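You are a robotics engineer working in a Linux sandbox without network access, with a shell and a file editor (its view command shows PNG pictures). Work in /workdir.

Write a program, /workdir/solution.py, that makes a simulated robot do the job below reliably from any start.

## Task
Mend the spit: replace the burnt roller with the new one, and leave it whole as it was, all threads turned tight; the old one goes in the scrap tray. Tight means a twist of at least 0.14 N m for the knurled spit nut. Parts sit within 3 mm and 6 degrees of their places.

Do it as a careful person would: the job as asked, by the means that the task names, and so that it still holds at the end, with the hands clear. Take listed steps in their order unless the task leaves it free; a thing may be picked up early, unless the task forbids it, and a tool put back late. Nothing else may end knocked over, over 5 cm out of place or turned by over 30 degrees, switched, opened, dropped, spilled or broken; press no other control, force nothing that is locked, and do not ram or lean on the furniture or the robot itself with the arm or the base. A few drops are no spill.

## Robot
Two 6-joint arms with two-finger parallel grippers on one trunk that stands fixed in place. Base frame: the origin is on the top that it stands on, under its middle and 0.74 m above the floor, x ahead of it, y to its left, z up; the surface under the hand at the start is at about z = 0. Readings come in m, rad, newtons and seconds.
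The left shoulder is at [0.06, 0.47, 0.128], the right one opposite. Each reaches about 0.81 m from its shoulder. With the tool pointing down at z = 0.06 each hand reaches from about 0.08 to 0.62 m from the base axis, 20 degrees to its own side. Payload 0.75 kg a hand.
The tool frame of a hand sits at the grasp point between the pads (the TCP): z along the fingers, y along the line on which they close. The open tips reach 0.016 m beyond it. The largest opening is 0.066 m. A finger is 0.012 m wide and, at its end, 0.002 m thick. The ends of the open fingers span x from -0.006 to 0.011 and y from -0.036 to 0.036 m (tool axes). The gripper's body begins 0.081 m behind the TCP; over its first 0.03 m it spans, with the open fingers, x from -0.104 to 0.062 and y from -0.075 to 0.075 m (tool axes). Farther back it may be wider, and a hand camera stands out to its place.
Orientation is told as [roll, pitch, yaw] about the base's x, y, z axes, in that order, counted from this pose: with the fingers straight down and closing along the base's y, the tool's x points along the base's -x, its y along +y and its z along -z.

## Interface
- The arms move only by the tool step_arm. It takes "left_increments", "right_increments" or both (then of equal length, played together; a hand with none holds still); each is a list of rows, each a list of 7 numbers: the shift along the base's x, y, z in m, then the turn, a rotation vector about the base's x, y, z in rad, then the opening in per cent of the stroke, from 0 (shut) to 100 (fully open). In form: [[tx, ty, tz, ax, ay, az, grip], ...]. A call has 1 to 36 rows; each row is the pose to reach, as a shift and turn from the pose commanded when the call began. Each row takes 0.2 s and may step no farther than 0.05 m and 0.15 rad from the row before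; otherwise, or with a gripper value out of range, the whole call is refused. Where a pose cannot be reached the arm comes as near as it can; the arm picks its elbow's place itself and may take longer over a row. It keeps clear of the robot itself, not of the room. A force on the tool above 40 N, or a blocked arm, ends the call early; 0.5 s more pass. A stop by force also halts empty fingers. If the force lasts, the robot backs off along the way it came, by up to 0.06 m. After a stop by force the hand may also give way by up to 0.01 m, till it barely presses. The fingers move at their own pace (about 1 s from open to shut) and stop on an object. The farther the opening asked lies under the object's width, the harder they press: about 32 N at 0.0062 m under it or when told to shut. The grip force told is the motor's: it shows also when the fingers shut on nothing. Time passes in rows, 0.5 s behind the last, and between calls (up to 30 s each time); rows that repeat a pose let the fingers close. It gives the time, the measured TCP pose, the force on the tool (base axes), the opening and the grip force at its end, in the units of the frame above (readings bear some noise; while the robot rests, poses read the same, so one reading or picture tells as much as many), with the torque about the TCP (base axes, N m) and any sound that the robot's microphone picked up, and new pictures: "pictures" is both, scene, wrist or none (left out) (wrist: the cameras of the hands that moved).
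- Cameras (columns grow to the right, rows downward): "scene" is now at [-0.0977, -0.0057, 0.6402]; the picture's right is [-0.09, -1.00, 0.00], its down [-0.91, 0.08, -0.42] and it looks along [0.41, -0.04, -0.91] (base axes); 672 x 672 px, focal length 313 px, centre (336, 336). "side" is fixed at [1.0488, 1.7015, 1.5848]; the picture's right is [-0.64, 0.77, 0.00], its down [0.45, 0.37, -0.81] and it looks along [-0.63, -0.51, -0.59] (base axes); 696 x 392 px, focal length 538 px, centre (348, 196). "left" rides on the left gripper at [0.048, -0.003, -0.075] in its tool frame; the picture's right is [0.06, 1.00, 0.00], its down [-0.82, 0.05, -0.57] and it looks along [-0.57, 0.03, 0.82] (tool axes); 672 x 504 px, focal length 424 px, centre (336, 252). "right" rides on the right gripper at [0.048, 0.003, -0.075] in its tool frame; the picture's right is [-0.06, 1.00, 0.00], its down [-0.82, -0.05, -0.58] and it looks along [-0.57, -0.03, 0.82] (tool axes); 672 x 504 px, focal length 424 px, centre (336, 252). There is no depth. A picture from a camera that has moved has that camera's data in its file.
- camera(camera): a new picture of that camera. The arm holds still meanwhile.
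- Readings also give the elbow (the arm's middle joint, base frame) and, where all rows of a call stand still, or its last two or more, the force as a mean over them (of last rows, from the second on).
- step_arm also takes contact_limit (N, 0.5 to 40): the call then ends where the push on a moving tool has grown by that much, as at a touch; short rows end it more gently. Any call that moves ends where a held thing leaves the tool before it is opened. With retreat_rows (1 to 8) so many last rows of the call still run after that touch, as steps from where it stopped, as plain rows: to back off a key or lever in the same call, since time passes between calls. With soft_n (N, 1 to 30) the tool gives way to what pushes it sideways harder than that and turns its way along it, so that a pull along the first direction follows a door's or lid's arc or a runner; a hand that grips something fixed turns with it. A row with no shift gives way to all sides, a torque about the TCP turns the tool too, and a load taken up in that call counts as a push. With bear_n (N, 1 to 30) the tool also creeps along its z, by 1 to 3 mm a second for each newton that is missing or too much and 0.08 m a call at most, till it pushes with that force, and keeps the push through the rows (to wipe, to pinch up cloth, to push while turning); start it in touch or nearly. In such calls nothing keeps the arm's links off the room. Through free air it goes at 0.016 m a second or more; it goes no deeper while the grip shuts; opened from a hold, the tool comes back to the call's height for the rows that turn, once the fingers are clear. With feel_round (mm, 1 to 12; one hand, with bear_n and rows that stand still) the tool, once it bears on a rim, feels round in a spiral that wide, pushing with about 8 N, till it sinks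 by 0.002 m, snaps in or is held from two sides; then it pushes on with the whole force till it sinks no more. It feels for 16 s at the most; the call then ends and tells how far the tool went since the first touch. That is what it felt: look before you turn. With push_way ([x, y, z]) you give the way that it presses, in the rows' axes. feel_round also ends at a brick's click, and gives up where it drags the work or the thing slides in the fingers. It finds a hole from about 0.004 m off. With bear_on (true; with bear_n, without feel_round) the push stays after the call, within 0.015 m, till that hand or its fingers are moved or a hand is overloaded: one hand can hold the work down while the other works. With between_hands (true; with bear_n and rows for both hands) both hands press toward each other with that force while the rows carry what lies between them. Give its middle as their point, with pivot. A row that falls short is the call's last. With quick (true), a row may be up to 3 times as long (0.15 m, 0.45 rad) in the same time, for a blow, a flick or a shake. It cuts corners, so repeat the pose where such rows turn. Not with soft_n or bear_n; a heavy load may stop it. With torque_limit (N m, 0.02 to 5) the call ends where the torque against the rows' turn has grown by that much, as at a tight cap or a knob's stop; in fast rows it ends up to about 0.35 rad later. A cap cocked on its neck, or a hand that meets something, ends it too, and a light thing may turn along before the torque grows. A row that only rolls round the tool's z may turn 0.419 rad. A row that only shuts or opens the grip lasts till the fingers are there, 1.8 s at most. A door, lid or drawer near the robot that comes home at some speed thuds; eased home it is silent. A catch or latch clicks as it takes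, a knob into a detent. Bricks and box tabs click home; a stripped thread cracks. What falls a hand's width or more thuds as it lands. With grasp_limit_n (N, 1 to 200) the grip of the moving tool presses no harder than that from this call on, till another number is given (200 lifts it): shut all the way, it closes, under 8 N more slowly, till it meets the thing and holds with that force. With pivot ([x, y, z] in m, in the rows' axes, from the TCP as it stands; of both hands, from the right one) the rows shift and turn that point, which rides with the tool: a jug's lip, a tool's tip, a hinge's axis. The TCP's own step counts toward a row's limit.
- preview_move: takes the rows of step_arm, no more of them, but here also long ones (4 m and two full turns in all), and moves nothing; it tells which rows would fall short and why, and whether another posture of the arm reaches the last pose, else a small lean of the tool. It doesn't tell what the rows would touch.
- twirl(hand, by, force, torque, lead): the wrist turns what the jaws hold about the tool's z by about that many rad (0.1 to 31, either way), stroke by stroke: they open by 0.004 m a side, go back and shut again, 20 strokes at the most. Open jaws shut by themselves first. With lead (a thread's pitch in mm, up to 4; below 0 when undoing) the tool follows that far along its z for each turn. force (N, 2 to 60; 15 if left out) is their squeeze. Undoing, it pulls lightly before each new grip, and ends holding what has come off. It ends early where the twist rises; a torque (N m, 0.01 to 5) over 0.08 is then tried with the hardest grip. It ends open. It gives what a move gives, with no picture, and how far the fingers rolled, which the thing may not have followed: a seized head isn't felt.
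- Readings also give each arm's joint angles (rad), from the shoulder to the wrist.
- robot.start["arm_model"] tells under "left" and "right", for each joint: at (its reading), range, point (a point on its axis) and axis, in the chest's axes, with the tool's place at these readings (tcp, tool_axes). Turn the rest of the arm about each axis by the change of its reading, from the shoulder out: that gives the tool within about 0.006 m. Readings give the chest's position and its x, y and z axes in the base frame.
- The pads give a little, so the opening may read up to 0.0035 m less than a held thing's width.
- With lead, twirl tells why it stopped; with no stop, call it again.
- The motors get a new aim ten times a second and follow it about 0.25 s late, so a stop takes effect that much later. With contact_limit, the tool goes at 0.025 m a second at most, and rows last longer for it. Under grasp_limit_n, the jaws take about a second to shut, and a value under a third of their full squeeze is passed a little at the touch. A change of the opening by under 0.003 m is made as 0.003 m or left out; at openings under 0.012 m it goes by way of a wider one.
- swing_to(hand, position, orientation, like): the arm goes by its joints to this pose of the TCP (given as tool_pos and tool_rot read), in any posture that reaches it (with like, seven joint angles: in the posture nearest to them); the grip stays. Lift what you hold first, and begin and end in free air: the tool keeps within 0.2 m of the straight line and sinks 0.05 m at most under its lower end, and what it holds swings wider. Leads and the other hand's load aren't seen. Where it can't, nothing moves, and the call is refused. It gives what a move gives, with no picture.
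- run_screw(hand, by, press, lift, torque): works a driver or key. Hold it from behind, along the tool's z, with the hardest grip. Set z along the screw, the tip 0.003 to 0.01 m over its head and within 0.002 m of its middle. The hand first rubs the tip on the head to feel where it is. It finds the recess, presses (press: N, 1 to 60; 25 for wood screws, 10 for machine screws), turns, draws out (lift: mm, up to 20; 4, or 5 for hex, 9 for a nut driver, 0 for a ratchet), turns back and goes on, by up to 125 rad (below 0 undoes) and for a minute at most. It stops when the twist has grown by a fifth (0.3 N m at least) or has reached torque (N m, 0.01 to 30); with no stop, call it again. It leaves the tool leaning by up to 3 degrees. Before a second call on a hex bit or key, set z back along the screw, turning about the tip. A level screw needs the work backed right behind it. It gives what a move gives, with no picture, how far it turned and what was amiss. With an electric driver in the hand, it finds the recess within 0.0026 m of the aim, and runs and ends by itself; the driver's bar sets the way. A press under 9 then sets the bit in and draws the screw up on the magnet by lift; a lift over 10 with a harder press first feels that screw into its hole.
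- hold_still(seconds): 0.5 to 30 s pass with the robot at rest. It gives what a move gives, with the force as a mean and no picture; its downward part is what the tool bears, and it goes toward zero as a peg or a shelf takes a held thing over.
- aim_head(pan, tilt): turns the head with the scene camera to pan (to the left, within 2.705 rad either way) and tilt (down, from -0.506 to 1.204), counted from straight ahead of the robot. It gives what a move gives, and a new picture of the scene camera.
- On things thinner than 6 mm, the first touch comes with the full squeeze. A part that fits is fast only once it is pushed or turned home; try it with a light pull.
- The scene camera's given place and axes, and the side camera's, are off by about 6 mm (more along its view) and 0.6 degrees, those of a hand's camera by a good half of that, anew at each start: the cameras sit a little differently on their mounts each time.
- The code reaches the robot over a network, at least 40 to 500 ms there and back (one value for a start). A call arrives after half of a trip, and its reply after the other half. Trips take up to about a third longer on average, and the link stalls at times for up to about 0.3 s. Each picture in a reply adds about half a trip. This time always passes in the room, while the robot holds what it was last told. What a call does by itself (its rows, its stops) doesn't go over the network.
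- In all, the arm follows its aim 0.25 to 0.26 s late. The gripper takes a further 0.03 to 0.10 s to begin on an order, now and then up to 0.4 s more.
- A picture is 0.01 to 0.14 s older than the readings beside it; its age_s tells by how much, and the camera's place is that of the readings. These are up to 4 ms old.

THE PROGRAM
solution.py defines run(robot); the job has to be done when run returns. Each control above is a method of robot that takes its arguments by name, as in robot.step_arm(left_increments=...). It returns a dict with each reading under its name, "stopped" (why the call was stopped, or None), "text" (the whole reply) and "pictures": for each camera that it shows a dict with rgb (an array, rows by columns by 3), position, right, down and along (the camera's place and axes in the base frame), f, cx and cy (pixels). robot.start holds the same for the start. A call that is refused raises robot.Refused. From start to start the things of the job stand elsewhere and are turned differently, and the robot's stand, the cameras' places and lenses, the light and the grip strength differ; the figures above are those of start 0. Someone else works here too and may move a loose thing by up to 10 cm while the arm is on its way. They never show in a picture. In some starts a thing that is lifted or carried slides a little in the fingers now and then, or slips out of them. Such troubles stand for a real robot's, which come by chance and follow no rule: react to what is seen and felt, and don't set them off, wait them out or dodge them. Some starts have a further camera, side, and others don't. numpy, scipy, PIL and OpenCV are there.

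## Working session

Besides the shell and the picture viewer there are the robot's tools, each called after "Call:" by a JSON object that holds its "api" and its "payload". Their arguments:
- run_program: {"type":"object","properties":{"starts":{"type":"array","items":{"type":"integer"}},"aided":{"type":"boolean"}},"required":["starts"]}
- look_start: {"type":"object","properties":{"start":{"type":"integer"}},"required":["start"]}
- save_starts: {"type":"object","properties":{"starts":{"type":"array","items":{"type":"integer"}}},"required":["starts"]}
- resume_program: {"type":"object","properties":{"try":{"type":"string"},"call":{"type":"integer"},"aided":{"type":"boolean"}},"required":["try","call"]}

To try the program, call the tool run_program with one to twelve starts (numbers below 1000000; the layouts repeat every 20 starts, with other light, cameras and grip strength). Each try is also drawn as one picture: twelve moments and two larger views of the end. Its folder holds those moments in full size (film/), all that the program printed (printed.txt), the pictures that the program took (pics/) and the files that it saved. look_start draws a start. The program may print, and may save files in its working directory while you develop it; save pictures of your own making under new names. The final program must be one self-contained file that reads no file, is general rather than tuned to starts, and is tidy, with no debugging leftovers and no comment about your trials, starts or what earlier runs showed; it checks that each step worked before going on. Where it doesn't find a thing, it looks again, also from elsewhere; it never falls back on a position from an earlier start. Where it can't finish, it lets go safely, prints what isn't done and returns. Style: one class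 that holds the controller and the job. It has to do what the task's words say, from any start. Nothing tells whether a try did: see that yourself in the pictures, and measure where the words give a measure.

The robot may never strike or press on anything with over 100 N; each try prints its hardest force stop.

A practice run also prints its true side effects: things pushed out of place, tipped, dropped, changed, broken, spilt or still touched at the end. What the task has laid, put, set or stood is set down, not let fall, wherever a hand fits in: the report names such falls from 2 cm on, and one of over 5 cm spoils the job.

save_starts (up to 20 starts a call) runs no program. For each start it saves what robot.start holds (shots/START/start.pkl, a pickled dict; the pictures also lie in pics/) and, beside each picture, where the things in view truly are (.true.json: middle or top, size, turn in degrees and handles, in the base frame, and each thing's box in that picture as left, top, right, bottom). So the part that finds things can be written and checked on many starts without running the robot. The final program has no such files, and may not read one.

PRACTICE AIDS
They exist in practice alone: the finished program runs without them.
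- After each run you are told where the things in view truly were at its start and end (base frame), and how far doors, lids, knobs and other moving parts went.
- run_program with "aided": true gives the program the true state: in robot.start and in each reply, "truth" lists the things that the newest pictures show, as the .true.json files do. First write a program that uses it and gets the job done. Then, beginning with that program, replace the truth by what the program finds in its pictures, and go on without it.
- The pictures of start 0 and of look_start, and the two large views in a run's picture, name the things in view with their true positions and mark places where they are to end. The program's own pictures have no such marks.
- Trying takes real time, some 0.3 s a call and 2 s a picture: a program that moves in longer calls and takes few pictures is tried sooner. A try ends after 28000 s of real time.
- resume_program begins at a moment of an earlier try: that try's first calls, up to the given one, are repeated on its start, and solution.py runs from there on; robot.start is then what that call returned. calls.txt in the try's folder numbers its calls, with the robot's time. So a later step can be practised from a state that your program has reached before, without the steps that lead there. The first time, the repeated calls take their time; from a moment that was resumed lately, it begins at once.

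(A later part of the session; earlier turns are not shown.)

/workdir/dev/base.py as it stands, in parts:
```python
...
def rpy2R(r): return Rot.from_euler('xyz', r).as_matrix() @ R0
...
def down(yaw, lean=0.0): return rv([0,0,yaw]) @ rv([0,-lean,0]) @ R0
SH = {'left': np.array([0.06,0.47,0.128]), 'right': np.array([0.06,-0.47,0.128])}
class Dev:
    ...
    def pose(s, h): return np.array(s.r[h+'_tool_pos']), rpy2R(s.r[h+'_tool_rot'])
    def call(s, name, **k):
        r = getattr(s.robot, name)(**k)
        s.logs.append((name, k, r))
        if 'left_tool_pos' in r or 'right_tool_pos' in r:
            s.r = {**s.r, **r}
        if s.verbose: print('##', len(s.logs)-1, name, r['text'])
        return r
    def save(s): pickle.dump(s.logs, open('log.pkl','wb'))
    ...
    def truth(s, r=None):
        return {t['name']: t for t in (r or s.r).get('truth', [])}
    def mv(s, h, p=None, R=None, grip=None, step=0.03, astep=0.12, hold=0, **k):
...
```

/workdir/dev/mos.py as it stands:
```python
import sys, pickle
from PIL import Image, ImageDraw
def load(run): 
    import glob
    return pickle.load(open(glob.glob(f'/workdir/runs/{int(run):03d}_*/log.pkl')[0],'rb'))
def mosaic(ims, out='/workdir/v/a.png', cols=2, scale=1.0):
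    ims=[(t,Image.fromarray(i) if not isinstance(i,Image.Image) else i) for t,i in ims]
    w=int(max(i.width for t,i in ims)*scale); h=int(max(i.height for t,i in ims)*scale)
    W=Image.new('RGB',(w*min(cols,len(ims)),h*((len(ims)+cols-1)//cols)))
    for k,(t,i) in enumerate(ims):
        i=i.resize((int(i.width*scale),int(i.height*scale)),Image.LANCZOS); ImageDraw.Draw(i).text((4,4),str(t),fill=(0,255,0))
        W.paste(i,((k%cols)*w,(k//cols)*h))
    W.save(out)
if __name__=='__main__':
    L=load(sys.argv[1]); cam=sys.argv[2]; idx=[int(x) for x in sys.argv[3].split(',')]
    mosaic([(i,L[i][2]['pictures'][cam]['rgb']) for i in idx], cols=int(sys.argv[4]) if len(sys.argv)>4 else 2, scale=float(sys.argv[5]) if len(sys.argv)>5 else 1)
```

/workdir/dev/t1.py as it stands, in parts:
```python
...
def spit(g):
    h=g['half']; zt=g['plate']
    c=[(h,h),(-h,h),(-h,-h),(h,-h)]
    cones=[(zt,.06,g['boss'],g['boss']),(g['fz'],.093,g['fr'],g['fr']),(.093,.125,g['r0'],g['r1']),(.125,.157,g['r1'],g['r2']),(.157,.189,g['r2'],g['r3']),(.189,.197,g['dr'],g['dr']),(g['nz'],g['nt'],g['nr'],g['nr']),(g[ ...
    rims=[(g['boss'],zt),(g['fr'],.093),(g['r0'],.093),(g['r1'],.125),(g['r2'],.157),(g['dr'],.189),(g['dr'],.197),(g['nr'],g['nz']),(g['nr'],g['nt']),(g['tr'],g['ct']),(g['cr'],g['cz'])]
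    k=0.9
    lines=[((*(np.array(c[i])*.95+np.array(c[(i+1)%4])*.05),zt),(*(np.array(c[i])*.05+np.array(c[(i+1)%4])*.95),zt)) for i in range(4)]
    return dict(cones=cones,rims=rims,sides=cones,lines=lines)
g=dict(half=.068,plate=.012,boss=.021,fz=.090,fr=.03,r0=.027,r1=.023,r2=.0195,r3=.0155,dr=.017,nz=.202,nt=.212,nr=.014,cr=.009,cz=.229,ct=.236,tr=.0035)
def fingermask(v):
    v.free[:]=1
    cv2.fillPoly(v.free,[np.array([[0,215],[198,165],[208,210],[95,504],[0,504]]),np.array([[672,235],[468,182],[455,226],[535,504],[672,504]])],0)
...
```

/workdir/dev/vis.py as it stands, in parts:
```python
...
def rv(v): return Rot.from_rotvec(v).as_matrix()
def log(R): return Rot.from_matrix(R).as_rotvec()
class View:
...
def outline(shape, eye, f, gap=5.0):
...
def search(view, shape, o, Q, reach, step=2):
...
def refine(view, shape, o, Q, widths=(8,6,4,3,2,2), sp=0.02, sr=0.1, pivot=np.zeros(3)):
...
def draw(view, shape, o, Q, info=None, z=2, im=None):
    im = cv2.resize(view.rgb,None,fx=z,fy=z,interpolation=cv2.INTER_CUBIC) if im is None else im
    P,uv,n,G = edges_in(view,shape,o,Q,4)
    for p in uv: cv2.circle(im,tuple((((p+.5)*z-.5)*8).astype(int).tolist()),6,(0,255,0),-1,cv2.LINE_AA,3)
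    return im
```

View /workdir/v/a.png

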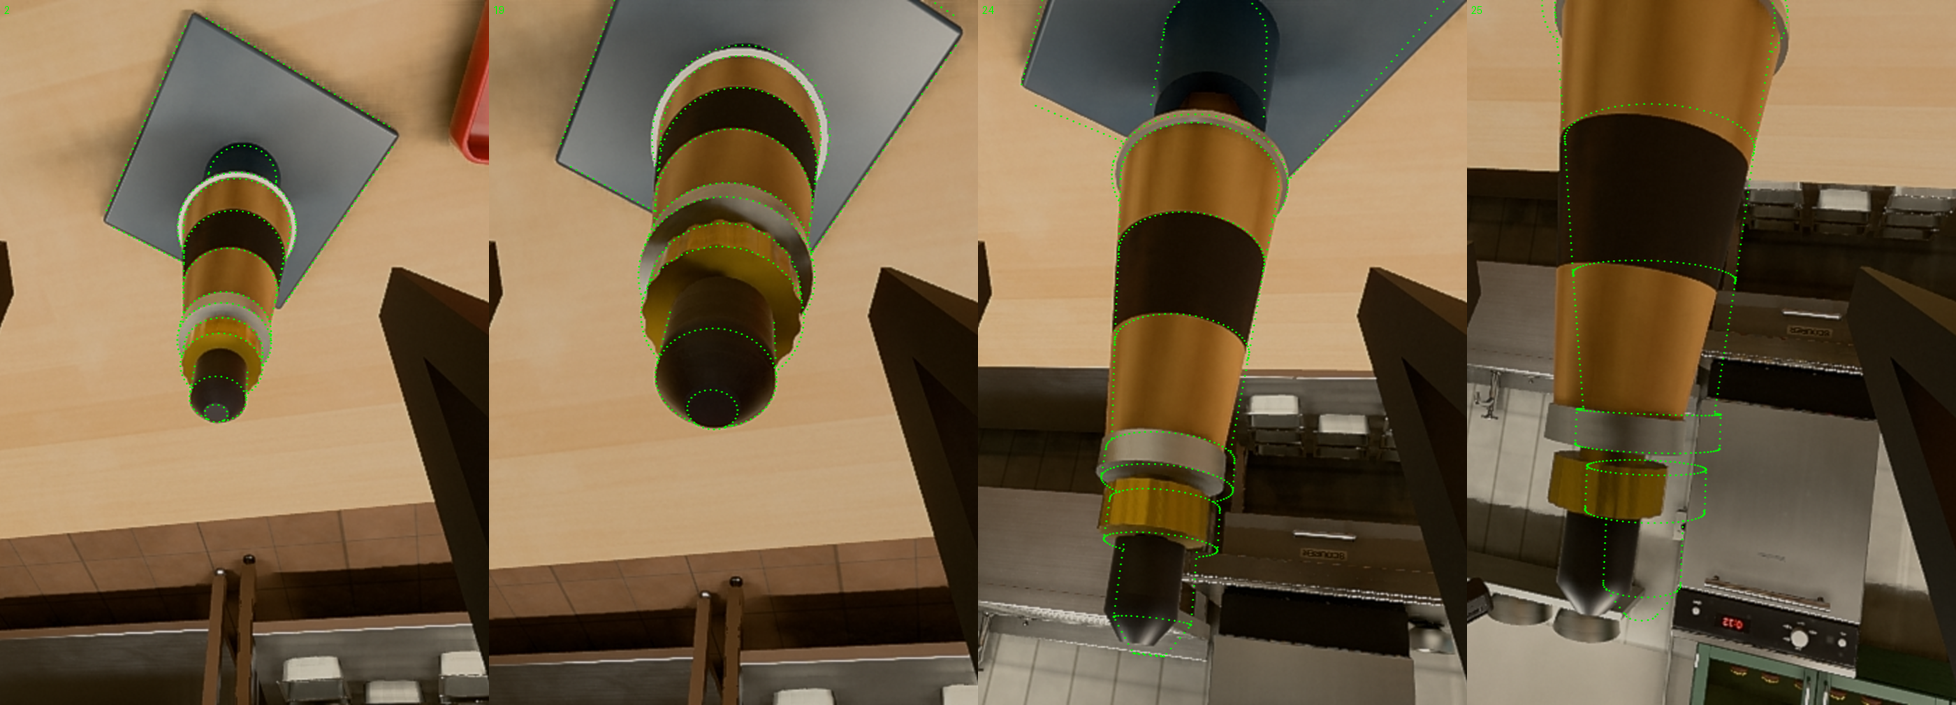

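```bash
cd /workdir; cat > dev/t2.py <<'EOF'
import sys; sys.path.insert(0,'/workdir/dev')
from t1 import *
from scipy.optimize import least_squares
L=load(5); sp=np.array([0.253,0.089,0]); Q0=rv([0,0,np.radians(5)])
idx=list(range(1,29)); V={}; F={}
E=rv(np.radians([2.1,-4.2,-1.2]))
for i in idx:
    v=View(L[i][2]['pictures']['left']); fingermask(v); V[i]=v; S=spit(g)
    o,Q,sc=search(v,S,v.pos+E@(sp-v.pos),E@Q0,50)
    o,Q,info=refine(v,S,o,Q,widths=(12,10,8,6,4,3,2,2),pivot=np.array([0,0,.2])); F[i]=(o,Q)
keys=['plate','boss','fr','r0','r1','r2','r3','dr','nz','nt','nr','cr','cz','ct','tr','half']
for rnd in range(8):
    Hs=np.zeros((len(keys),)*2); bs=np.zeros(len(keys))
    for i in idx:
        v=V[i]; o,Q=F[i]; S=spit(g)
        o,Q,info=refine(v,S,o,Q,widths=(5,3,2.5),pivot=np.array([0,0,.2]),sp=1,sr=1); F[i]=(o,Q)
        P,n,w,res=info['P'],info['nrm'],info['w'],info['res']
        X=P@Q.T+o; Y=(X-v.pos)@v.R
        J=(v.f/Y[:,2:]*np.concatenate([n,-(n*Y[:,:2]).sum(1,keepdims=True)/Y[:,2:]],1))@v.R.T
        A=np.concatenate([J,np.cross(X-o,J)],1)
        eye=(v.pos-o)@Q
        from scipy.spatial import cKDTree
        import vis; hid=vis.hidden; vis.hidden=lambda P,*a: np.zeros(len(P),bool)
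        Pa,Ta,Ga=outline(S,eye,v.f); j=cKDTree(Pa).query(P)[1]
        B=[]
        for k in keys:
            g2=dict(g); g2[k]+=1e-7; Pb,_,_=outline(spit(g2),eye,v.f)
            B.append((((Pb[j]-Pa[j])/1e-7)@Q.T*J).sum(1) if len(Pb)==len(Pa) else 0*res)
        vis.hidden=hid
        B=np.array(B).T; AW=A*w[:,None]; K=np.linalg.solve(A.T@AW+1e-3*np.eye(6),AW.T@B); B=B-A@K
        Hs+=B.T@(B*w[:,None]); bs+=B.T@(w*res)
    dx=np.linalg.solve(Hs+np.eye(len(keys))*1e6,bs)
    for k,x in zip(keys,dx): g[k]+=x
print({k:round(x*1e3,2) for k,x in g.items()})
ims=[]
for i in idx:
    v=V[i]; o,Q=F[i]; S=spit(g); o,Q,info=refine(v,S,o,Q,widths=(3,2,2),pivot=np.array([0,0,.2]),sp=1,sr=1); F[i]=(o,Q)
    cp=sp+Q0@Q.T@(v.pos-o); cR=Q0@Q.T@v.R
    r=L[i][2]; p=np.array(r['left_tool_pos'])
    tp=cp+cR@v.R.T@(p-v.pos)
    print(i,'cam',((cp-v.pos)*1e3).round(1),'tcp',((tp-p)*1e3).round(1),'rot',np.degrees(log(cR@v.R.T)).round(2),round(info['frac'],2),r['left_joint angles'])
    if i in (2,19,24,25): ims.append((i,draw(v,S,o,Q)[:,380:1080]))
mosaic(ims,cols=4,scale=0.7); pickle.dump(F,open('/workdir/dev/f5.pkl','wb'))
EOF
time python3 dev/t2.py
```

```text
{'half': np.float64(67.81), 'plate': np.float64(13.88), 'boss': np.float64(21.06), 'fz': 90.0, 'fr': np.float64(30.03), 'r0': np.float64(27.71), 'r1': np.float64(23.75), 'r2': np.float64(20.0), 'r3': np.float64(15.92), 'dr': np.float64(16.96), 'nz': np.float64(200.62), 'nt': np.float64(211.66), 'nr': np.float64(13.77), 'cr': np.float64(8.88), 'cz': np.float64(230.15), 'ct': np.float64(236.2), 'tr': np.float64(4.02)}
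1 cam [-5.4  9.1  1.6] tcp [-9.9  5.8  2.3] rot [-2.74  3.87  0.61] 0.89 [1.096, -0.129, 0.0, 1.361, 0.009, 1.901, 0.005]
2 cam [-3.8  6.9  3. ] tcp [-8.3  4.4  3.2] rot [-2.26  4.11  1.06] 0.91 [1.096, 0.049, 0.0, 1.274, 0.009, 1.826, 0.003]
3 cam [-2.6  7.   3. ] tcp [-7.2  4.6  3.1] rot [-2.19  4.15  1.19] 0.91 [1.096, 0.18, 0.0, 1.171, 0.009, 1.799, 0.003]
4 cam [-2.4  7.3  3.1] tcp [-6.9  4.8  3.2] rot [-2.22  4.16  1.23] 0.93 [1.096, 0.248, 0.0, 1.11, 0.009, 1.792, 0.003]
5 cam [-4.4  4.8  5.6] tcp [-9.5  2.5  3.1] rot [-2.49  4.08  1.23] 0.89 [1.105, 0.251, 0.0, 1.103, -0.002, 1.792, 0.801]
6 cam [-4.1  1.9  6.5] tcp [-9.6 -0.8  2.9] rot [-2.63  3.82  1.16] 0.91 [1.107, 0.253, 0.0, 1.101, -0.009, 1.792, 1.564]
7 cam [-1.3 -0.7  5.1] tcp [-6.8 -3.9  2.9] rot [-2.48  3.47  1.2 ] 0.88 [1.11, 0.265, 0.0, 1.086, -0.014, 1.808, 2.501]
8 cam [-2.2  7.2  3. ] tcp [-6.8  4.8  3.2] rot [-2.18  4.16  1.21] 0.91 [1.103, 0.265, 0.0, 1.093, 0.007, 1.792, 0.003]
9 cam [ 1.   7.3 -0. ] tcp [-3.1  4.4  2.8] rot [-1.93  4.01  1.22] 0.91 [1.1, 0.265, 0.0, 1.093, 0.012, 1.799, -0.796]
10 cam [ 3.4  5.4 -1.1] tcp [-0.8  2.3  2.7] rot [-1.79  3.73  1.1 ] 0.91 [1.1, 0.265, 0.0, 1.086, 0.012, 1.812, -1.566]
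11 cam [3.4 1.7 0.1] tcp [-1.3 -1.8  2.4] rot [-1.98  3.42  1.2 ] 0.88 [1.101, 0.278, 0.0, 1.066, 0.0, 1.827, -2.492]
12 cam [-2.1  7.4  2.9] tcp [-6.6  5.   3.1] rot [-2.19  4.15  1.28] 0.9 [1.098, 0.276, 0.0, 1.089, 0.007, 1.798, -0.007]
13 cam [-2.2  7.7  3.1] tcp [-6.7  5.   3.4] rot [-2.36  4.11  1.22] 0.91 [1.068, 0.276, 0.0, 1.091, 0.007, 1.798, -0.035]
14 cam [-2.3  7.5  3.1] tcp [-6.9  5.1  3.2] rot [-2.15  4.19  1.25] 0.9 [1.098, 0.276, 0.0, 1.091, 0.007, 1.794, -0.005]
15 cam [-2.   7.2  3.1] tcp [-6.7  4.9  3.2] rot [-2.07  4.25  1.27] 0.89 [1.131, 0.276, 0.0, 1.091, 0.009, 1.792, 0.03]
16 cam [-2.   7.3  3.1] tcp [-6.6  4.9  3.2] rot [-2.18  4.18  1.27] 0.91 [1.103, 0.276, 0.0, 1.093, 0.007, 1.792, 0.003]
17 cam [-1.8  7.6  3. ] tcp [-6.4  5.1  3.1] rot [-2.18  4.14  1.04] 0.84 [1.101, 0.333, 0.0, 0.986, 0.009, 1.824, 0.002]
18 cam [-2.   7.4  3.1] tcp [-6.6  5.   3.3] rot [-2.2   4.18  1.33] 0.92 [1.101, 0.284, 0.0, 1.094, 0.009, 1.791, 0.002]
19 cam [-2.3  6.9  3.3] tcp [-6.6  4.6  3.4] rot [-2.23  4.24  1.84] 0.86 [1.101, 0.264, 0.0, 1.243, 0.009, 1.663, 0.002]
20 cam [-2.6  6.6  3.3] tcp [-6.6  4.4  3.4] rot [-2.22  4.26  2.24] 0.82 [1.101, 0.255, 0.0, 1.333, 0.009, 1.58, 0.0]
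21 cam [-2.2  7.3  2.7] tcp [-6.7  4.9  2.8] rot [-2.17  4.19  1.25] 0.92 [1.101, 0.258, 0.0, 1.105, 0.009, 1.787, -0.002]
22 cam [-4.1  6.5  3.1] tcp [-8.4  4.   3.4] rot [-2.33  4.2   1.61] 0.9 [1.101, 0.023, 0.0, 1.429, 0.009, 1.71, -0.002]
23 cam [-4.3  5.5  3.1] tcp [-8.1  3.2  3.3] rot [-2.36  4.22  2.34] 0.88 [1.1, 0.007, 0.0, 1.614, 0.009, 1.539, -0.003]
24 cam [-5.2  4.8  1.4] tcp [-5.2  4.8  1.3] rot [-2.27  4.43  2.79] 0.9 [1.1, -0.293, 0.0, 2.07, 0.01, 0.885, -0.007]
25 cam [44.6 20.8 -0.6] tcp [21.  12.3 -0.9] rot [ -1.47   4.65 -15.49] 0.85 [1.1, -0.36, 0.0, 2.368, 0.04, 0.251, -0.042]
26 cam [-1.5  6.1 -0.3] tcp [ 3.5  9.1 -0.9] rot [-1.94  4.05  4.3 ] 0.89 [1.101, -0.36, 0.0, 2.515, 0.058, 0.099, -0.056]
27 cam [-1.5  6.3 -0.5] tcp [ 4.1  9.6 -1.1] rot [-1.81  3.9   4.58] 0.83 [1.105, -0.349, 0.0, 2.573, 0.084, 0.014, -0.082]
28 cam [-6.4  5.   1.5] tcp [-8.7  3.6  1.7] rot [-2.48  4.38  1.89] 0.83 [1.1, -0.335, 0.0, 1.909, 0.009, 1.269, -0.003]
real	0m14.244s
user	0m14.006s
sys	0m0.787s
```

View /workdir/v/a.png

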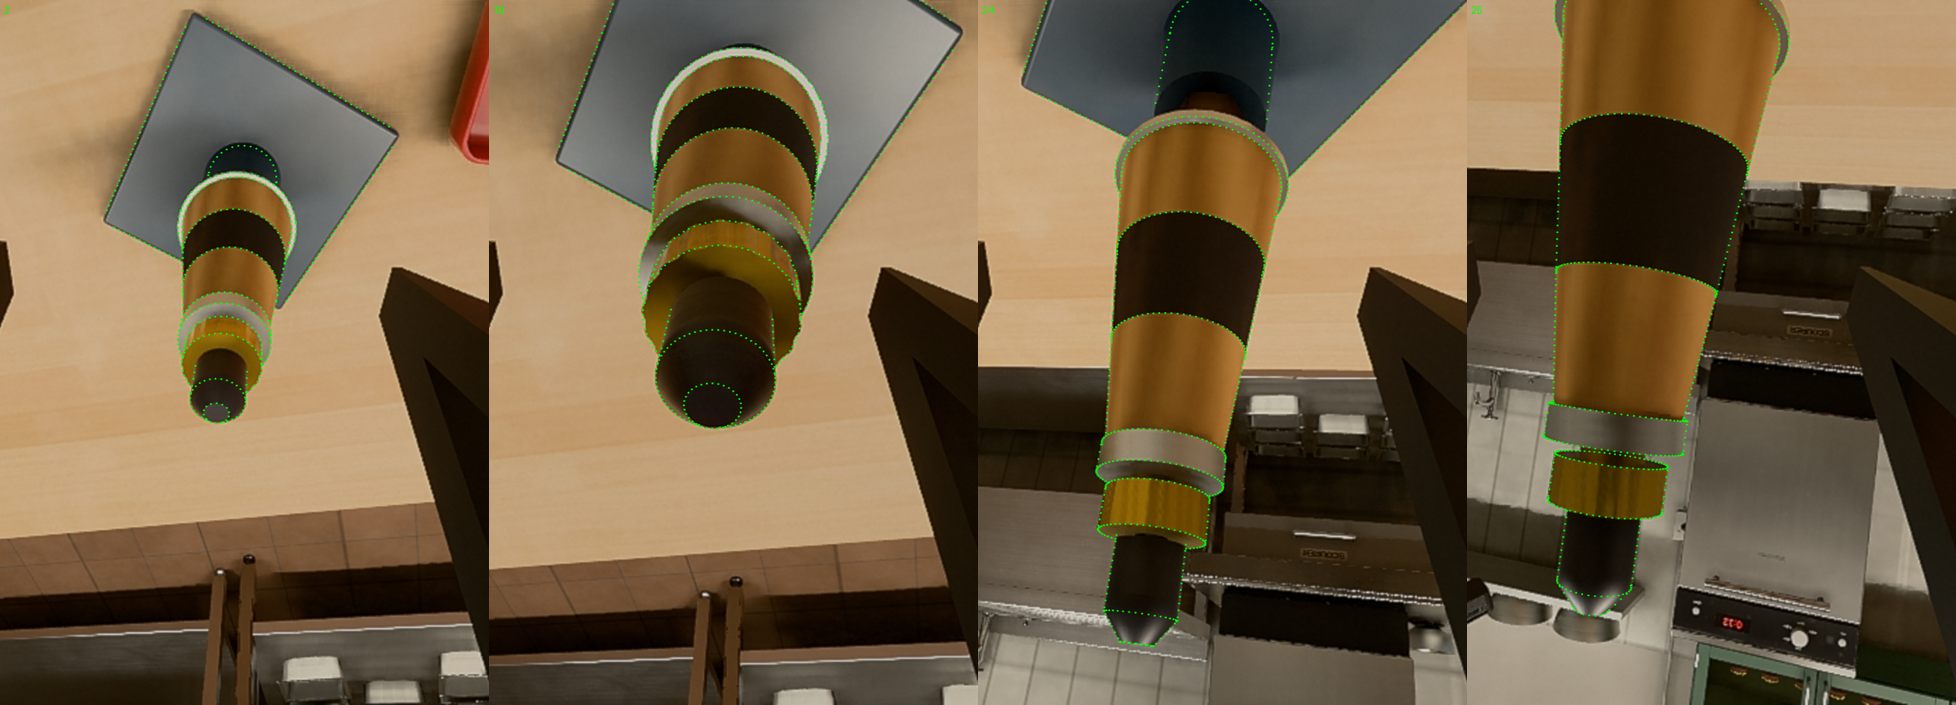

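```bash
cd /workdir; cat > dev/kin.py <<'EOF'
import numpy as np
from vis import rv, log
J6=[0,1,3,4,5,6]
class Kin:
    def __init__(s, m, chest):
        s.at=np.array(m['at'])[J6]; s.pt=np.array(m['point'])[J6]+chest; s.ax=np.array(m['axis'])[J6]; s.ax/=np.linalg.norm(s.ax,axis=1,keepdims=True)
        s.tcp=np.array(m['tcp'])+chest; U,_,V=np.linalg.svd(np.array(m['tool_axes']).T); s.R=U@V
    def fk(s,q,full=False):
        R=np.eye(3); t=np.zeros(3); A=[];P=[]
        for a,p,d in zip(s.ax,s.pt,q-s.at):
            A.append(R@a); P.append(R@p+t)
            Rj=rv(a*d); t=R@(p-Rj@p)+t; R=R@Rj
        if full: return R@s.tcp+t, R@s.R, np.array(A), np.array(P)
        return R@s.tcp+t, R@s.R
EOF
cat > dev/t3.py <<'EOF'
import sys; sys.path.insert(0,'/workdir/dev')
from t1 import *; from kin import *
from scipy.optimize import least_squares
L=load(5); F=pickle.load(open('/workdir/dev/f5.pkl','rb'))
K=Kin(L[0][2]['arm_model']['left'],np.array(L[0][2]['chest position']))
idx=[i for i in F if i not in (25,26,27)]
D=[]
for i in idx:
    r=L[i][2]; v=View(r['pictures']['left']); q=np.array(r['left_joint angles'])[J6]; p=np.array(r['left_tool_pos']); R=rpy2R(r['left_tool_rot'])
    pf,Rf=K.fk(q)
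    if i<6: print(((pf-p)*1e3).round(1), np.degrees(log(Rf@R.T)).round(2), (v.pos-p)@R, (R.T@v.R).T.round(4).tolist())
    o,Q=F[i]; D.append((q,p,R,v.pos,v.R,o+Q@[0,0,.2],Q))
def res(x,show=False):
    out=[]
    for q,p,R,cp,cR,o,Q in D:
        p0,R0_=K.fk(q); p1,R1,A,P=K.fk(q+x[:6],True)
        E=R1@R0_.T; pt=p+p1-p0; Rt=E@R
        ct=pt+Rt@((cp-p)@R+x[6:9]); cRt=Rt@rv(x[9:12])@R.T@cR
        M=cRt@cR.T
        e=np.r_[(ct+M@(o-cp)-np.r_[x[12:14]+[.253,.089],.2])*1e3, np.degrees(log(M@Q@rv([0,0,-np.radians(5)-x[14]])))]
        out.append(e*[1,1,1,2,2,2])
        if show: print(e.round(2), ((pt-p)*1e3).round(1))
    return np.r_[np.concatenate(out), x[:6]/0.05*.2, x[6:9]/.004*.2, x[9:12]/.006*.2, x[12:14]/.0003*.2, x[14]/.005*.2]
s=least_squares(res,np.zeros(15)); res(s.x,True); print(np.degrees(s.x[:6]), s.x[6:9]*1e3, np.degrees(s.x[9:12]), s.x[12:])
EOF
python3 dev/t3.py
```

```text
[-0.2 -0.6  0.1] [-0.   -0.03 -0.07] [ 0.0487 -0.0022 -0.0749] [[0.0596, 0.9982, -0.0014], [-0.8177, 0.048, -0.5736], [-0.5726, 0.0354, 0.8191]]
[-0.   0.2 -0.2] [ 0.1   0.03 -0.03] [ 0.0489 -0.002  -0.0747] [[0.06, 0.9982, -0.0013], [-0.8182, 0.0485, -0.5729], [-0.5718, 0.0355, 0.8196]]
[ 0.5 -0.1 -0.3] [0.04 0.   0.04] [ 0.0488 -0.002  -0.0749] [[0.0607, 0.9982, -0.001], [-0.8178, 0.0491, -0.5733], [-0.5722, 0.0356, 0.8193]]
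[ 0.3 -0.  -0.3] [0.04 0.01 0.04] [ 0.0489 -0.002  -0.0746] [[0.0605, 0.9982, -0.0013], [-0.8179, 0.0488, -0.5732], [-0.5721, 0.0357, 0.8194]]
[-0.4 -0.   0.3] [-0.04 -0.05 -0.05] [ 0.048  -0.0017 -0.0747] [[0.0606, 0.9982, -0.0022], [-0.8169, 0.0483, -0.5748], [-0.5736, 0.0366, 0.8183]]
[ 0.27 -0.39 -0.82  0.53  0.16  0.02] [-6.6 -2.5  2.6]
[ 0.15  0.04 -0.17 -0.    0.01 -0.01] [-5.5 -2.2  2.8]
[-0.12  0.05  0.07 -0.08 -0.01 -0.02] [-4.6 -1.9  3. ]
[ 0.07  0.05 -0.03 -0.05 -0.01 -0.03] [-4.2 -1.7  3. ]
[ 0.01  0.05  0.24 -0.01 -0.07 -0.04] [-4.2 -1.6  2.9]
[-0.03 -0.08  0.42  0.08 -0.07  0.04] [-4.2 -1.6  2.8]
[ 0.17  0.03  0.17  0.13  0.   -0.03] [-4.1 -1.6  2.7]
[ 0.04  0.13  0.05 -0.07  0.   -0.  ] [-4.1 -1.6  3. ]
[-0.01  0.31  0.24 -0.05  0.08 -0.04] [-4.1 -1.7  3.1]
[ 0.08 -0.25  0.14 -0.03  0.1   0.05] [-4.1 -1.6  3.1]
[ 0.09 -0.18  0.45  0.05  0.09 -0.08] [-4.  -1.6  2.9]
[-0.03 -0.05  0.21 -0.08 -0.   -0.04] [-4.  -1.7  3. ]
[ 0.11 -0.18 -0.12 -0.02 -0.03  0.03] [-4.  -1.8  3. ]
[ 0.29 -0.18  0.04 -0.12 -0.03 -0.  ] [-4.  -1.7  3. ]
[ 0.03  0.15  0.14 -0.07 -0.03 -0.02] [-4.  -1.5  3. ]
[-0.07  0.03  0.02 -0.07 -0.01 -0.02] [-4.  -1.7  3. ]
[ 0.14  0.17  0.08 -0.05 -0.01 -0.01] [-3.6 -1.3  3.1]
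[-0.01 -0.04  0.07 -0.06 -0.01 -0.03] [-4.  -1.7  3. ]
[-0.18 -0.09 -0.02 -0.06 -0.    0.03] [-4.1 -2.1  3.1]
[-0.25 -0.16 -0.02 -0.08 -0.02 -0.  ] [-4.1 -2.4  3.1]
[-0.01  0.    0.41 -0.08 -0.02 -0.02] [-4.1 -1.7  3. ]
[-0.01  0.03 -0.29  0.04  0.02  0.01] [-5.7 -2.7  2.9]
[-0.28  0.21 -0.27  0.05  0.02  0.03] [-5.7 -3.2  2.9]
[-0.02 -0.44 -0.44 -0.15 -0.01  0.04] [-2.5 -1.8  2.8]
[ 0.04 -0.17 -0.41  0.08  0.05  0.13] [-6.1 -3.2  2.8]
[-1.4594 -0.1755 -0.1977  4.492   0.1547  0.7099] [ 4.5775  1.1973 -0.3465] [0.3526 0.1199 0.013 ] [ 0.0011 -0.0021 -0.0003]
```

```bash
cd /workdir; cat >> dev/kin.py <<'EOF'
    def ik(s,p,R,q,it=30):
        q=q.copy()
        for _ in range(it):
            p1,R1,A,P=s.fk(q,True)
            e=np.r_[p-p1,0.2*log(R@R1.T)]
            if np.linalg.norm(e)<1e-6: break
            J=np.r_[np.cross(A,p1-P).T,0.2*A.T]
            dq=np.linalg.solve(J.T@J+1e-6*np.eye(6),J.T@e); q+=dq*min(1,0.4/np.abs(dq).max())
        return q
EOF
cat > dev/t4.py <<'EOF'
import sys; sys.path.insert(0,'/workdir/dev')
from t1 import *; from kin import *
L=load(5); h='left'
K=Kin(L[0][2]['arm_model'][h],np.array(L[0][2]['chest position']))
r=L[0][2]; c=np.array(r[h+'_tool_pos']); C=rpy2R(r[h+'_tool_rot']); q0=np.array(r[h+'_joint angles'])[J6]
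for i in range(1,27):
    n,k,r=L[i]; row=np.array(k[h+'_increments'][-1]); c=c+row[:3]; C=rv(row[3:6])@C
    q=np.array(r[h+'_joint angles'])[J6]; q=K.ik(np.array(r[h+'_tool_pos']),rpy2R(r[h+'_tool_rot']),q); qc=K.ik(c,C,q)
    p1,R1,A,P=K.fk(q,True); J=np.r_[np.cross(A,p1-P).T,A.T]; tau=J.T@np.r_[r[h+'_force'],r[h+'_ft_torque']]
    print(i,'dq',((q-q0)*1e3).round().astype(int),'lag',((qc-q)*1e3).round(1),'tau',tau.round(2)); q0=q
EOF
python3 dev/t4.py
```

```text
1 dq [ 469   43   92    8 -153 -618] lag [ 7.7 10.4 -0.3 -9.5 -1.1 -5.3] tau [-0.3  -1.15 -0.91 -0.21  0.3   0.01]
2 dq [  2 179 -89   0 -76  -1] lag [  5.9   9.4 -16.   -9.3   1.6  -4.4] tau [-0.28  0.89  3.23 -0.17  2.05  0.03]
3 dq [   1  130 -101    0  -26   -1] lag [  5.1  11.3 -20.9  -9.3   2.6  -3.9] tau [-0.14  1.17  3.46 -0.13  2.3   0.02]
4 dq [  0  69 -62   0  -7   0] lag [  5.4  13.3 -25.5  -9.2   5.2  -3.6] tau [-0.29  1.24  3.66 -0.17  2.56 -0.01]
5 dq [  8   5  -8 -11   1 798] lag [ -2.3   8.2 -17.4   2.1   4.2  -1.7] tau [-0.07  1.29  3.22 -0.07  2.1   0.  ]
6 dq [  2   0   1  -7  -2 764] lag [ -4.5   7.7 -18.5   9.2   5.8   4.5] tau [-0.16  0.73  1.67 -0.05  1.13 -0.02]
7 dq [  4  11 -16  -7  16 937] lag [ -8.2  -3.8  -2.2  15.7 -11.3  -2.5] tau [-0.01  0.72  3.06 -0.04  2.13 -0.05]
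8 dq [   -7     2     5    22   -13 -2498] lag [-0.7 -5.3 -7.3 -7.2  3.6 -4.2] tau [ 0.12 -0.19 -1.15  0.05 -0.82  0.  ]
9 dq [  -4   -1    0    5    7 -798] lag [  3.4  -4.9  -7.3 -12.9  -3.5  -6.4] tau [-0.17  1.43  2.93 -0.06  1.53  0.05]
10 dq [   0    0   -7   -1   12 -772] lag [  3.2  -5.5   0.3 -12.4 -15.8  -4.4] tau [-0.06  1.81  3.98 -0.06  2.21  0.05]
11 dq [   3   11  -19  -11   15 -924] lag [  0.3 -16.9  19.1  -1.1 -31.6 -10.5] tau [ 0.2  -0.07  0.76  0.06  0.88  0.02]
12 dq [  -4    0   24    6  -31 2484] lag [  4.1 -16.3  -5.6  -7.    0.8   5.6] tau [-0.49 -0.01 -1.03 -0.17 -0.94 -0.05]
13 dq [-30   0   0  -1   1 -28] lag [ -0.9 -15.3  -6.7  -6.4   0.8  -1.3] tau [ 0.17 -0.27 -1.45  0.13 -1.03  0.03]
14 dq [30 -2  3  1 -5 28] lag [  4.2 -14.5  -8.2  -7.    5.6   5.8] tau [-0.11 -0.7  -2.86 -0.13 -1.89 -0.05]
15 dq [34  1 -2  1  1 36] lag [  5.3 -14.6  -7.4  -7.7   5.2   4.7] tau [ 0.04 -0.44 -2.56 -0.05 -1.78 -0.03]
16 dq [-29   0   1   0   0 -27] lag [ -1.  -15.7  -6.4  -7.2   5.1  -3.5] tau [ 0.36 -0.92 -2.6   0.14 -1.55  0.07]
17 dq [  -1   56 -103    0   30   -1] lag [  0.4  15.2 -33.7  -7.2  18.5  -2.3] tau [0.2  1.63 3.89 0.01 2.45 0.02]
18 dq [  0 -48 107   0 -33   0] lag [  0.5 -23.1 -10.6  -7.2   7.7  -2. ] tau [ 0.52 -0.96 -3.95  0.18 -2.7   0.02]
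19 dq [  -1  -21  149    2 -128    0] lag [  1.2 -24.1  -9.3  -9.1   7.4  -1.5] tau [ 0.21 -0.78 -3.7   0.09 -2.4  -0.01]
20 dq [  0  -7  89   0 -82  -1] lag [  1.5 -22.4  -7.8  -9.    4.2  -0.5] tau [ 0.38 -0.81 -3.74  0.19 -2.32  0.04]
21 dq [   0    2 -229    0  208   -1] lag [  1.8   2.8 -19.9  -9.2  10.    0.9] tau [0.19 1.   3.19 0.07 2.   0.01]
22 dq [   1 -234  325    0  -77    2] lag [  1.2 -21.7  -0.7  -9.1   1.4  -0.9] tau [ 0.12 -0.33 -3.24  0.04 -1.96  0.01]
23 dq [  -2  -15  184    0 -169   -4] lag [  3.5 -15.7  -6.8  -8.9   1.4   2.9] tau [ 0.38 -0.28 -2.8   0.22 -1.58  0.03]
24 dq [   2 -301  455    0 -656   -3] lag [  2.  -11.4  -3.5  -9.1  -4.1   5.8] tau [ 0.3  -0.05 -2.63  0.11 -1.45  0.01]
25 dq [   1  -65  299   27 -636  -30] lag [  1.4  -8.6  -0.8 -36.1  -8.8  36.5] tau [-0.03  0.16 -1.89  0.05 -0.75  0.04]
26 dq [  -2   -2  147   47 -152  -46] lag [  2.9   1.2  -1.7 -84.6 -10.8  83.5] tau [-0.2  -0.26 -2.5  -0.03 -0.92 -0.02]
```

```bash
cd /workdir; cat > dev/true.py <<'EOF'
Z=np.array([0,0,1.])
class TDev(Dev):
    def setup(s,h,model,chest,delta):
        s.h=h; s.K=Kin(model,np.array(chest)); s.delta=delta
    def q(s):
        p,R=s.pose(s.h); return s.K.ik(p,R,np.array(s.r[s.h+'_joint angles'])[J6])
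    def true(s): return s.K.fk(s.q()+s.delta)
    def reading_for(s,p,R): return s.K.fk(s.K.ik(p,R,s.q()+s.delta)-s.delta)
    def tmv(s,p=None,R=None,grip=None,**k):
        p0,R0_=s.true()
        pr,Rr=s.reading_for(p0 if p is None else np.array(p,float),R0_ if R is None else R)
        return s.mv(s.h,pr,Rr,grip,**k)
    def settle(s,p,R,tol=0.0007,n=8,quiet=False):
        for i in range(n):
            p0,R0_=s.true(); e=p-p0
            if not quiet: print('      settle',(e*1e3).round(1),np.degrees(log(R@R0_.T)).round(1))
            if np.linalg.norm(e)<tol: break
            s.tmv(p,R)
    def rel(s,dp=(0,0,0),dw=(0,0,0),n=1,grip=None,hold=0,**k):
        if grip is not None: s.grip[s.h]=grip
        rows=[[float(x) for x in (*(np.array(dp)*i/n),*(np.array(dw)*i/n),s.grip[s.h])] for i in list(range(1,n+1))+[n]*hold]
        return s.call('step_arm',**{s.h+'_increments':rows},**k)
    def st(s,tag=''):
        h=s.h; p,R=s.true(); r=s.r
        extra=[l for l in r['text'].split('\n') if not l.startswith(('time_s','left_','right_','chest','head','left joints','right joints'))]
        print(f"[{len(s.logs)-1}] t={r['time_s']} {tag} p={(p*1e3).round(1)} z={np.degrees(R[:2,2]).round(1)} F={r[h+'_force']} T={r[h+'_ft_torque']} w={r[h+'_gripper_width']} gf={r[h+'_grasp_force']} {r['stopped']}",*extra)
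    def tr(s,*names):
        T=s.truth()
        for n in names:
            for k,t in T.items():
                if n in k and 'tilt' in t: print('        ',k,t['centre'],'yaw',t['yaw'],'tilt',t['tilt'],t['foot_top_z'])
    def pic(s): return s.call('camera',camera=s.h)
def start7(robot):
    d=TDev(robot)
    d.setup('left',MODEL7,[0,0,0.128],np.radians([-1.4594,-0.1755,-0.1977,4.492,0.1547,0.7099]))
    d.sp=np.array([.2541,.0869,0]); d.az=np.arctan2(*(d.sp-SH['left'])[[1,0]]); d.u=np.array([np.cos(d.az),np.sin(d.az),0]); d.v=np.cross(Z,d.u)
    return d
EOF
python3 -c "
import pickle; d=pickle.load(open('shots/7/start.pkl','rb')); print('MODEL7 =',d['arm_model']['left'])" > dev/m7.py
cat > dev/mk.sh <<'EOF'
cd /workdir; (cat dev/base.py; grep -v '^from vis' dev/kin.py; cat dev/m7.py dev/true.py dev/$1) > solution.py; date
EOF
cat > dev/e5.py <<'EOF'
def run(robot):
    d=start7(robot); sp=d.sp; R=down(d.az)
    try:
        d.tmv(sp-0.1*d.u+0.05*d.v+.3*Z,R); d.st('look')
        for g in (100,70,45,25,0,60):
            d.rel(grip=g,pictures='wrist'); d.st(f'grip {g}')
        d.tmv(sp+.28*Z,R); d.settle(sp+.275*Z,R); 
        d.tmv(sp+.245*Z,R,step=.01); d.settle(sp+.232*Z,R); d.pic(); d.st('at cap')
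        d.rel(grip=0,grasp_limit_n=20,hold=5,pictures='wrist'); d.st('gripped'); d.tr('cap','spindle','stand')
        for i in range(8):
            d.rel([0,0,.004],n=2,pictures='wrist'); d.st('pull'); d.tr('cap','spindle','stand')
        d.rel([0,0,.02],n=2,pictures='wrist'); d.st('up'); d.tr('cap','spindle','stand')
        d.tmv(sp-0.05*d.u+.28*Z,R,pictures='wrist'); d.st('back')
    finally:
        d.save()
EOF
sh dev/mk.sh e5.py
```

```text
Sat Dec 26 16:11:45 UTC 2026
```

Call:
{"api": "run_program", "payload": {"starts": [7], "aided": true}}

```text
start 7: the program ran to its end; ended at 37 s after 37 calls; force stops 0; side effects: cone spit tip is still touched; picture: runs/006_start7/film.png
truly, at the start (base frame, m): spit stand middle [0.253, 0.089, 0.03], turned 5.0 degrees; spit spindle middle [0.253, 0.089, 0.121], turned 5.0 degrees; large roller middle [0.253, 0.089, 0.109], turned 5.0 degrees; new roller middle [0.263, 0.371, 0.024], turned -127.0 degrees; small roller middle [0.253, 0.089, 0.173], turned 5.0 degrees; end disc middle [0.253, 0.089, 0.193], turned 5.0 degrees; knurled spit nut middle [0.253, 0.089, 0.205], turned 5.0 degrees; spit end cap middle [0.253, 0.089, 0.225], turned 5.0 degrees; burnt roller middle [0.253, 0.089, 0.141], turned 5.0 degrees; cone spit scrap top [0.381, 0.257, 0.004], turned 28.0 degrees; roller board middle [0.225, 0.327, 0.01], turned 42.0 degrees; scrap tray middle [0.381, 0.257, 0.018], turned 28.0 degrees
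truly, at the end (base frame, m): spit stand middle [0.253, 0.089, 0.03], turned 5.0 degrees; spit spindle middle [0.252, 0.089, 0.121], turned 5.0 degrees; large roller middle [0.252, 0.089, 0.109], turned 5.0 degrees; new roller middle [0.263, 0.371, 0.024], turned -127.0 degrees; small roller middle [0.252, 0.088, 0.173], turned 5.0 degrees; end disc middle [0.252, 0.088, 0.193], turned 4.0 degrees; knurled spit nut middle [0.252, 0.089, 0.205], turned 5.0 degrees; spit end cap middle [0.235, 0.129, 0.27], turned 1.0 degrees; burnt roller middle [0.252, 0.089, 0.141], turned 5.0 degrees; cone spit scrap top [0.381, 0.257, 0.004], turned 28.0 degrees; scrap tray middle [0.381, 0.257, 0.018], turned 28.0 degrees; roller board middle [0.225, 0.327, 0.01], turned 42.0 degrees; cone spit leaflet middle [-0.113, 0.166, 0.133], turned 54.0 degrees
089, 0.03] yaw 5.0 tilt 0 [0.0, 0.06]
[30] t=29.6 pull p=[253.2  89.5 236.4] z=[-0.5  1.1] F=[-5.5, 11.7, -10.1] T=[-0.14, -0.12, 0.04] w=0.0166 gf=19.3 None
         spit end cap [0.254, 0.091, 0.231] yaw 4.0 tilt 1 [0.219, 0.242]
         spit spindle [0.253, 0.09, 0.127] yaw 4.0 tilt 1 [0.021, 0.232]
         spit stand [0.253, 0.089, 0.03] yaw 5.0 tilt 0 [0.0, 0.06]
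[31] t=30.7 pull p=[253.3  89.8 240. ] z=[-0.5  1.2] F=[-5.4, 11.5, -9.9] T=[-0.14, -0.07, 0.0] w=0.0166 gf=18.6 None
         spit end cap [0.253, 0.091, 0.234] yaw 4.0 tilt 1 [0.223, 0.246]
         spit spindle [0.253, 0.09, 0.131] yaw 4.0 tilt 1 [0.025, 0.236]
         spit stand [0.253, 0.089, 0.03] yaw 5.0 tilt 0 [0.0, 0.06]
[32] t=31.7 pull p=[253.8  88.8 243.8] z=[-0.5  1.3] F=[-6.4, 12.6, -11.1] T=[-0.12, -0.04, 0.04] w=0.0166 gf=18.8 None
         spit end cap [0.254, 0.091, 0.238] yaw 4.0 tilt 1 [0.226, 0.25]
         spit spindle [0.253, 0.09, 0.134] yaw 4.0 tilt 1 [0.029, 0.24]
         spit stand [0.253, 0.089, 0.03] yaw 5.0 tilt 0 [0.0, 0.06]
[33] t=32.7 pull p=[253.7  89.6 248.4] z=[-0.5  1.3] F=[-6.4, 11.2, -10.7] T=[-0.14, -0.1, 0.01] w=0.0166 gf=18.6 None
         spit end cap [0.254, 0.091, 0.243] yaw 4.0 tilt 1 [0.231, 0.254]
         spit spindle [0.253, 0.09, 0.139] yaw 4.0 tilt 1 [0.033, 0.244]
         spit stand [0.253, 0.089, 0.03] yaw 5.0 tilt 0 [0.0, 0.06]
[34] t=33.8 pull p=[253.7  89.6 251.9] z=[-0.5  1.3] F=[-5.9, 11.7, -11.7] T=[-0.2, -0.09, 0.0] w=0.0166 gf=19.0 None
         spit end cap [0.254, 0.091, 0.246] yaw 4.0 tilt 1 [0.235, 0.258]
         spit spindle [0.253, 0.09, 0.143] yaw 4.0 tilt 1 [0.037, 0.248]
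         spit stand [0.253, 0.089, 0.03] yaw 5.0 tilt 0 [0.0, 0.06]
[35] t=34.8 pull p=[254.   88.8 256.5] z=[-0.5  1.4] F=[-5.2, 12.8, -11.3] T=[-0.14, -0.03, -0.01] w=0.0166 gf=19.0 None
         spit end cap [0.254, 0.09, 0.251] yaw 4.0 tilt 1 [0.239, 0.262]
         spit spindle [0.254, 0.089, 0.147] yaw 4.0 tilt 1 [0.042, 0.252]
         spit stand [0.253, 0.089, 0.03] yaw 5.0 tilt 0 [0.0, 0.06]
[36] t=35.8 up p=[254.3  88.7 276.6] z=[-0.4  1.2] F=[-6.5, 12.6, -12.3] T=[-0.18, -0.06, 0.02] w=0.0166 gf=18.7 None
         spit end cap [0.254, 0.09, 0.271] yaw 4.0 tilt 1 [0.259, 0.282]
         spit spindle [0.254, 0.089, 0.167] yaw 4.0 tilt 1 [0.062, 0.272]
         spit stand [0.253, 0.089, 0.03] yaw 5.0 tilt 0 [0.0, 0.06]
[37] t=36.8 back p=[235.2 126.7 276.7] z=[-0.2  0.8] F=[5.0, -9.3, 5.9] T=[0.12, 0.11, 0.0] w=0.0166 gf=18.9 None heard: pop
```

```bash
cd /workdir; grep -v -E 'stand|spindle' runs/006_start7/printed.txt | cut -c1-170 | head -42; python3 dev/mos.py 6 left 2,5,6,27,36,37 3 0.9
```

```text
[1] t=2.7 look p=[251.9 200.8 303.6] z=[-0.3 -0.4] F=[0.4, 0.9, 3.8] T=[0.15, 0.14, 0.01] w=0.066 gf=0.0 None
[2] t=3.5 grip 100 p=[252.1 199.6 302.7] z=[-0.4 -0.5] F=[1.8, -2.4, 5.2] T=[0.23, 0.08, 0.05] w=0.066 gf=0.3 None
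[3] t=4.7 grip 70 p=[252.2 199.5 302.2] z=[-0.3 -0.6] F=[1.1, -2.2, 5.1] T=[0.2, 0.08, 0.01] w=0.046 gf=0.1 None
[4] t=5.7 grip 45 p=[252.1 199.5 302. ] z=[-0.4 -0.5] F=[-1.1, -0.8, 1.6] T=[0.09, 0.03, 0.06] w=0.03 gf=0.0 None
[5] t=6.7 grip 25 p=[252.1 199.5 301.8] z=[-0.4 -0.5] F=[-1.0, 0.6, 2.0] T=[0.15, 0.02, 0.04] w=0.0169 gf=0.1 None
[6] t=7.7 grip 0 p=[252.1 199.5 301.7] z=[-0.4 -0.5] F=[0.0, -0.2, 2.1] T=[0.11, 0.03, 0.03] w=0.0 gf=25.8 None
[7] t=8.9 grip 60 p=[252.2 199.5 301.5] z=[-0.4 -0.5] F=[-0.9, 0.1, 1.4] T=[0.08, 0.02, 0.07] w=0.04 gf=0.0 None
      settle [ 0.2 -3.1 -1.3] [-0.3 -0.2  0.1]
      settle [-0.3  1.  -0.9] [-0.3 -0.2  0.1]
      settle [-1.2  3.5  1.5] [-0.   0.3  0.1]
      settle [-0.1  1.8  5.8] [-0.8 -0.   0.1]
      settle [-0.2  1.5  5.6] [-0.4 -0.5  0.1]
      settle [-0.  -0.9  1.2] [-0.3 -0.2 -0.1]
      settle [ 0.1 -0.8  0.8] [-0.2 -0.2 -0.2]
      settle [-1.  -0.2 -2.4] [ 0.2  0.2 -0.2]
      settle [ -0.1  -0.1 -12.7] [-0.1 -0.1 -0.1]
      settle [ 0.7 -0.8 -0.4] [ 0.2  0.  -0. ]
      settle [ 0.8 -0.8 -0.3] [0.2 0.  0.2]
      settle [ 0.8 -0.9 -0.5] [ 0.2 -0.1  0.2]
      settle [ 0.9 -0.7 -0.8] [0.1 0.2 0.3]
      settle [ 0.6 -0.5 -4.2] [0.2 0.2 0.2]
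      settle [ 0.1  0.7 -4.2] [0.6 0.4 0.1]
      settle [ 0.7  1.  -3.5] [ 0.6  0.1 -0.2]
[26] t=23.9 at cap p=[253.7  87.  232.5] z=[-0.1 -0.1] F=[-0.2, -1.5, 3.4] T=[-0.07, 0.02, 0.01] w=0.04 gf=0.1 None
[27] t=26.6 gripped p=[254.   88.2 230.6] z=[-0.2  0.4] F=[0.3, -0.5, 5.3] T=[0.05, 0.05, 0.03] w=0.0168 gf=18.8 None
         spit end cap [0.254, 0.09, 0.225] yaw 5.0 tilt 0 [0.213, 0.236]
[28] t=27.6 pull p=[253.5  89.4 230.8] z=[-0.4  0.8] F=[-5.2, 9.5, -8.2] T=[-0.23, -0.16, 0.0] w=0.0168 gf=18.6 None
         spit end cap [0.254, 0.091, 0.225] yaw 5.0 tilt 0 [0.213, 0.236]
[29] t=28.6 pull p=[253.1  90.  232.4] z=[-0.6  1.2] F=[-5.6, 10.9, -10.5] T=[-0.21, -0.1, 0.06] w=0.0166 gf=18.3 None
         spit end cap [0.253, 0.091, 0.227] yaw 4.0 tilt 1 [0.215, 0.238]
[30] t=29.6 pull p=[253.2  89.5 236.4] z=[-0.5  1.1] F=[-5.5, 11.7, -10.1] T=[-0.14, -0.12, 0.04] w=0.0166 gf=19.3 None
         spit end cap [0.254, 0.091, 0.231] yaw 4.0 tilt 1 [0.219, 0.242]
[31] t=30.7 pull p=[253.3  89.8 240. ] z=[-0.5  1.2] F=[-5.4, 11.5, -9.9] T=[-0.14, -0.07, 0.0] w=0.0166 gf=18.6 None
         spit end cap [0.253, 0.091, 0.234] yaw 4.0 tilt 1 [0.223, 0.246]
[32] t=31.7 pull p=[253.8  88.8 243.8] z=[-0.5  1.3] F=[-6.4, 12.6, -11.1] T=[-0.12, -0.04, 0.04] w=0.0166 gf=18.8 None
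         spit end cap [0.254, 0.091, 0.238] yaw 4.0 tilt 1 [0.226, 0.25]
[33] t=32.7 pull p=[253.7  89.6 248.4] z=[-0.5  1.3] F=[-6.4, 11.2, -10.7] T=[-0.14, -0.1, 0.01] w=0.0166 gf=18.6 None
         spit end cap [0.254, 0.091, 0.243] yaw 4.0 tilt 1 [0.231, 0.254]
[34] t=33.8 pull p=[253.7  89.6 251.9] z=[-0.5  1.3] F=[-5.9, 11.7, -11.7] T=[-0.2, -0.09, 0.0] w=0.0166 gf=19.0 None
         spit end cap [0.254, 0.091, 0.246] yaw 4.0 tilt 1 [0.235, 0.258]
[35] t=34.8 pull p=[254.   88.8 256.5] z=[-0.5  1.4] F=[-5.2, 12.8, -11.3] T=[-0.14, -0.03, -0.01] w=0.0166 gf=19.0 None
         spit end cap [0.254, 0.09, 0.251] yaw 4.0 tilt 1 [0.239, 0.262]
```

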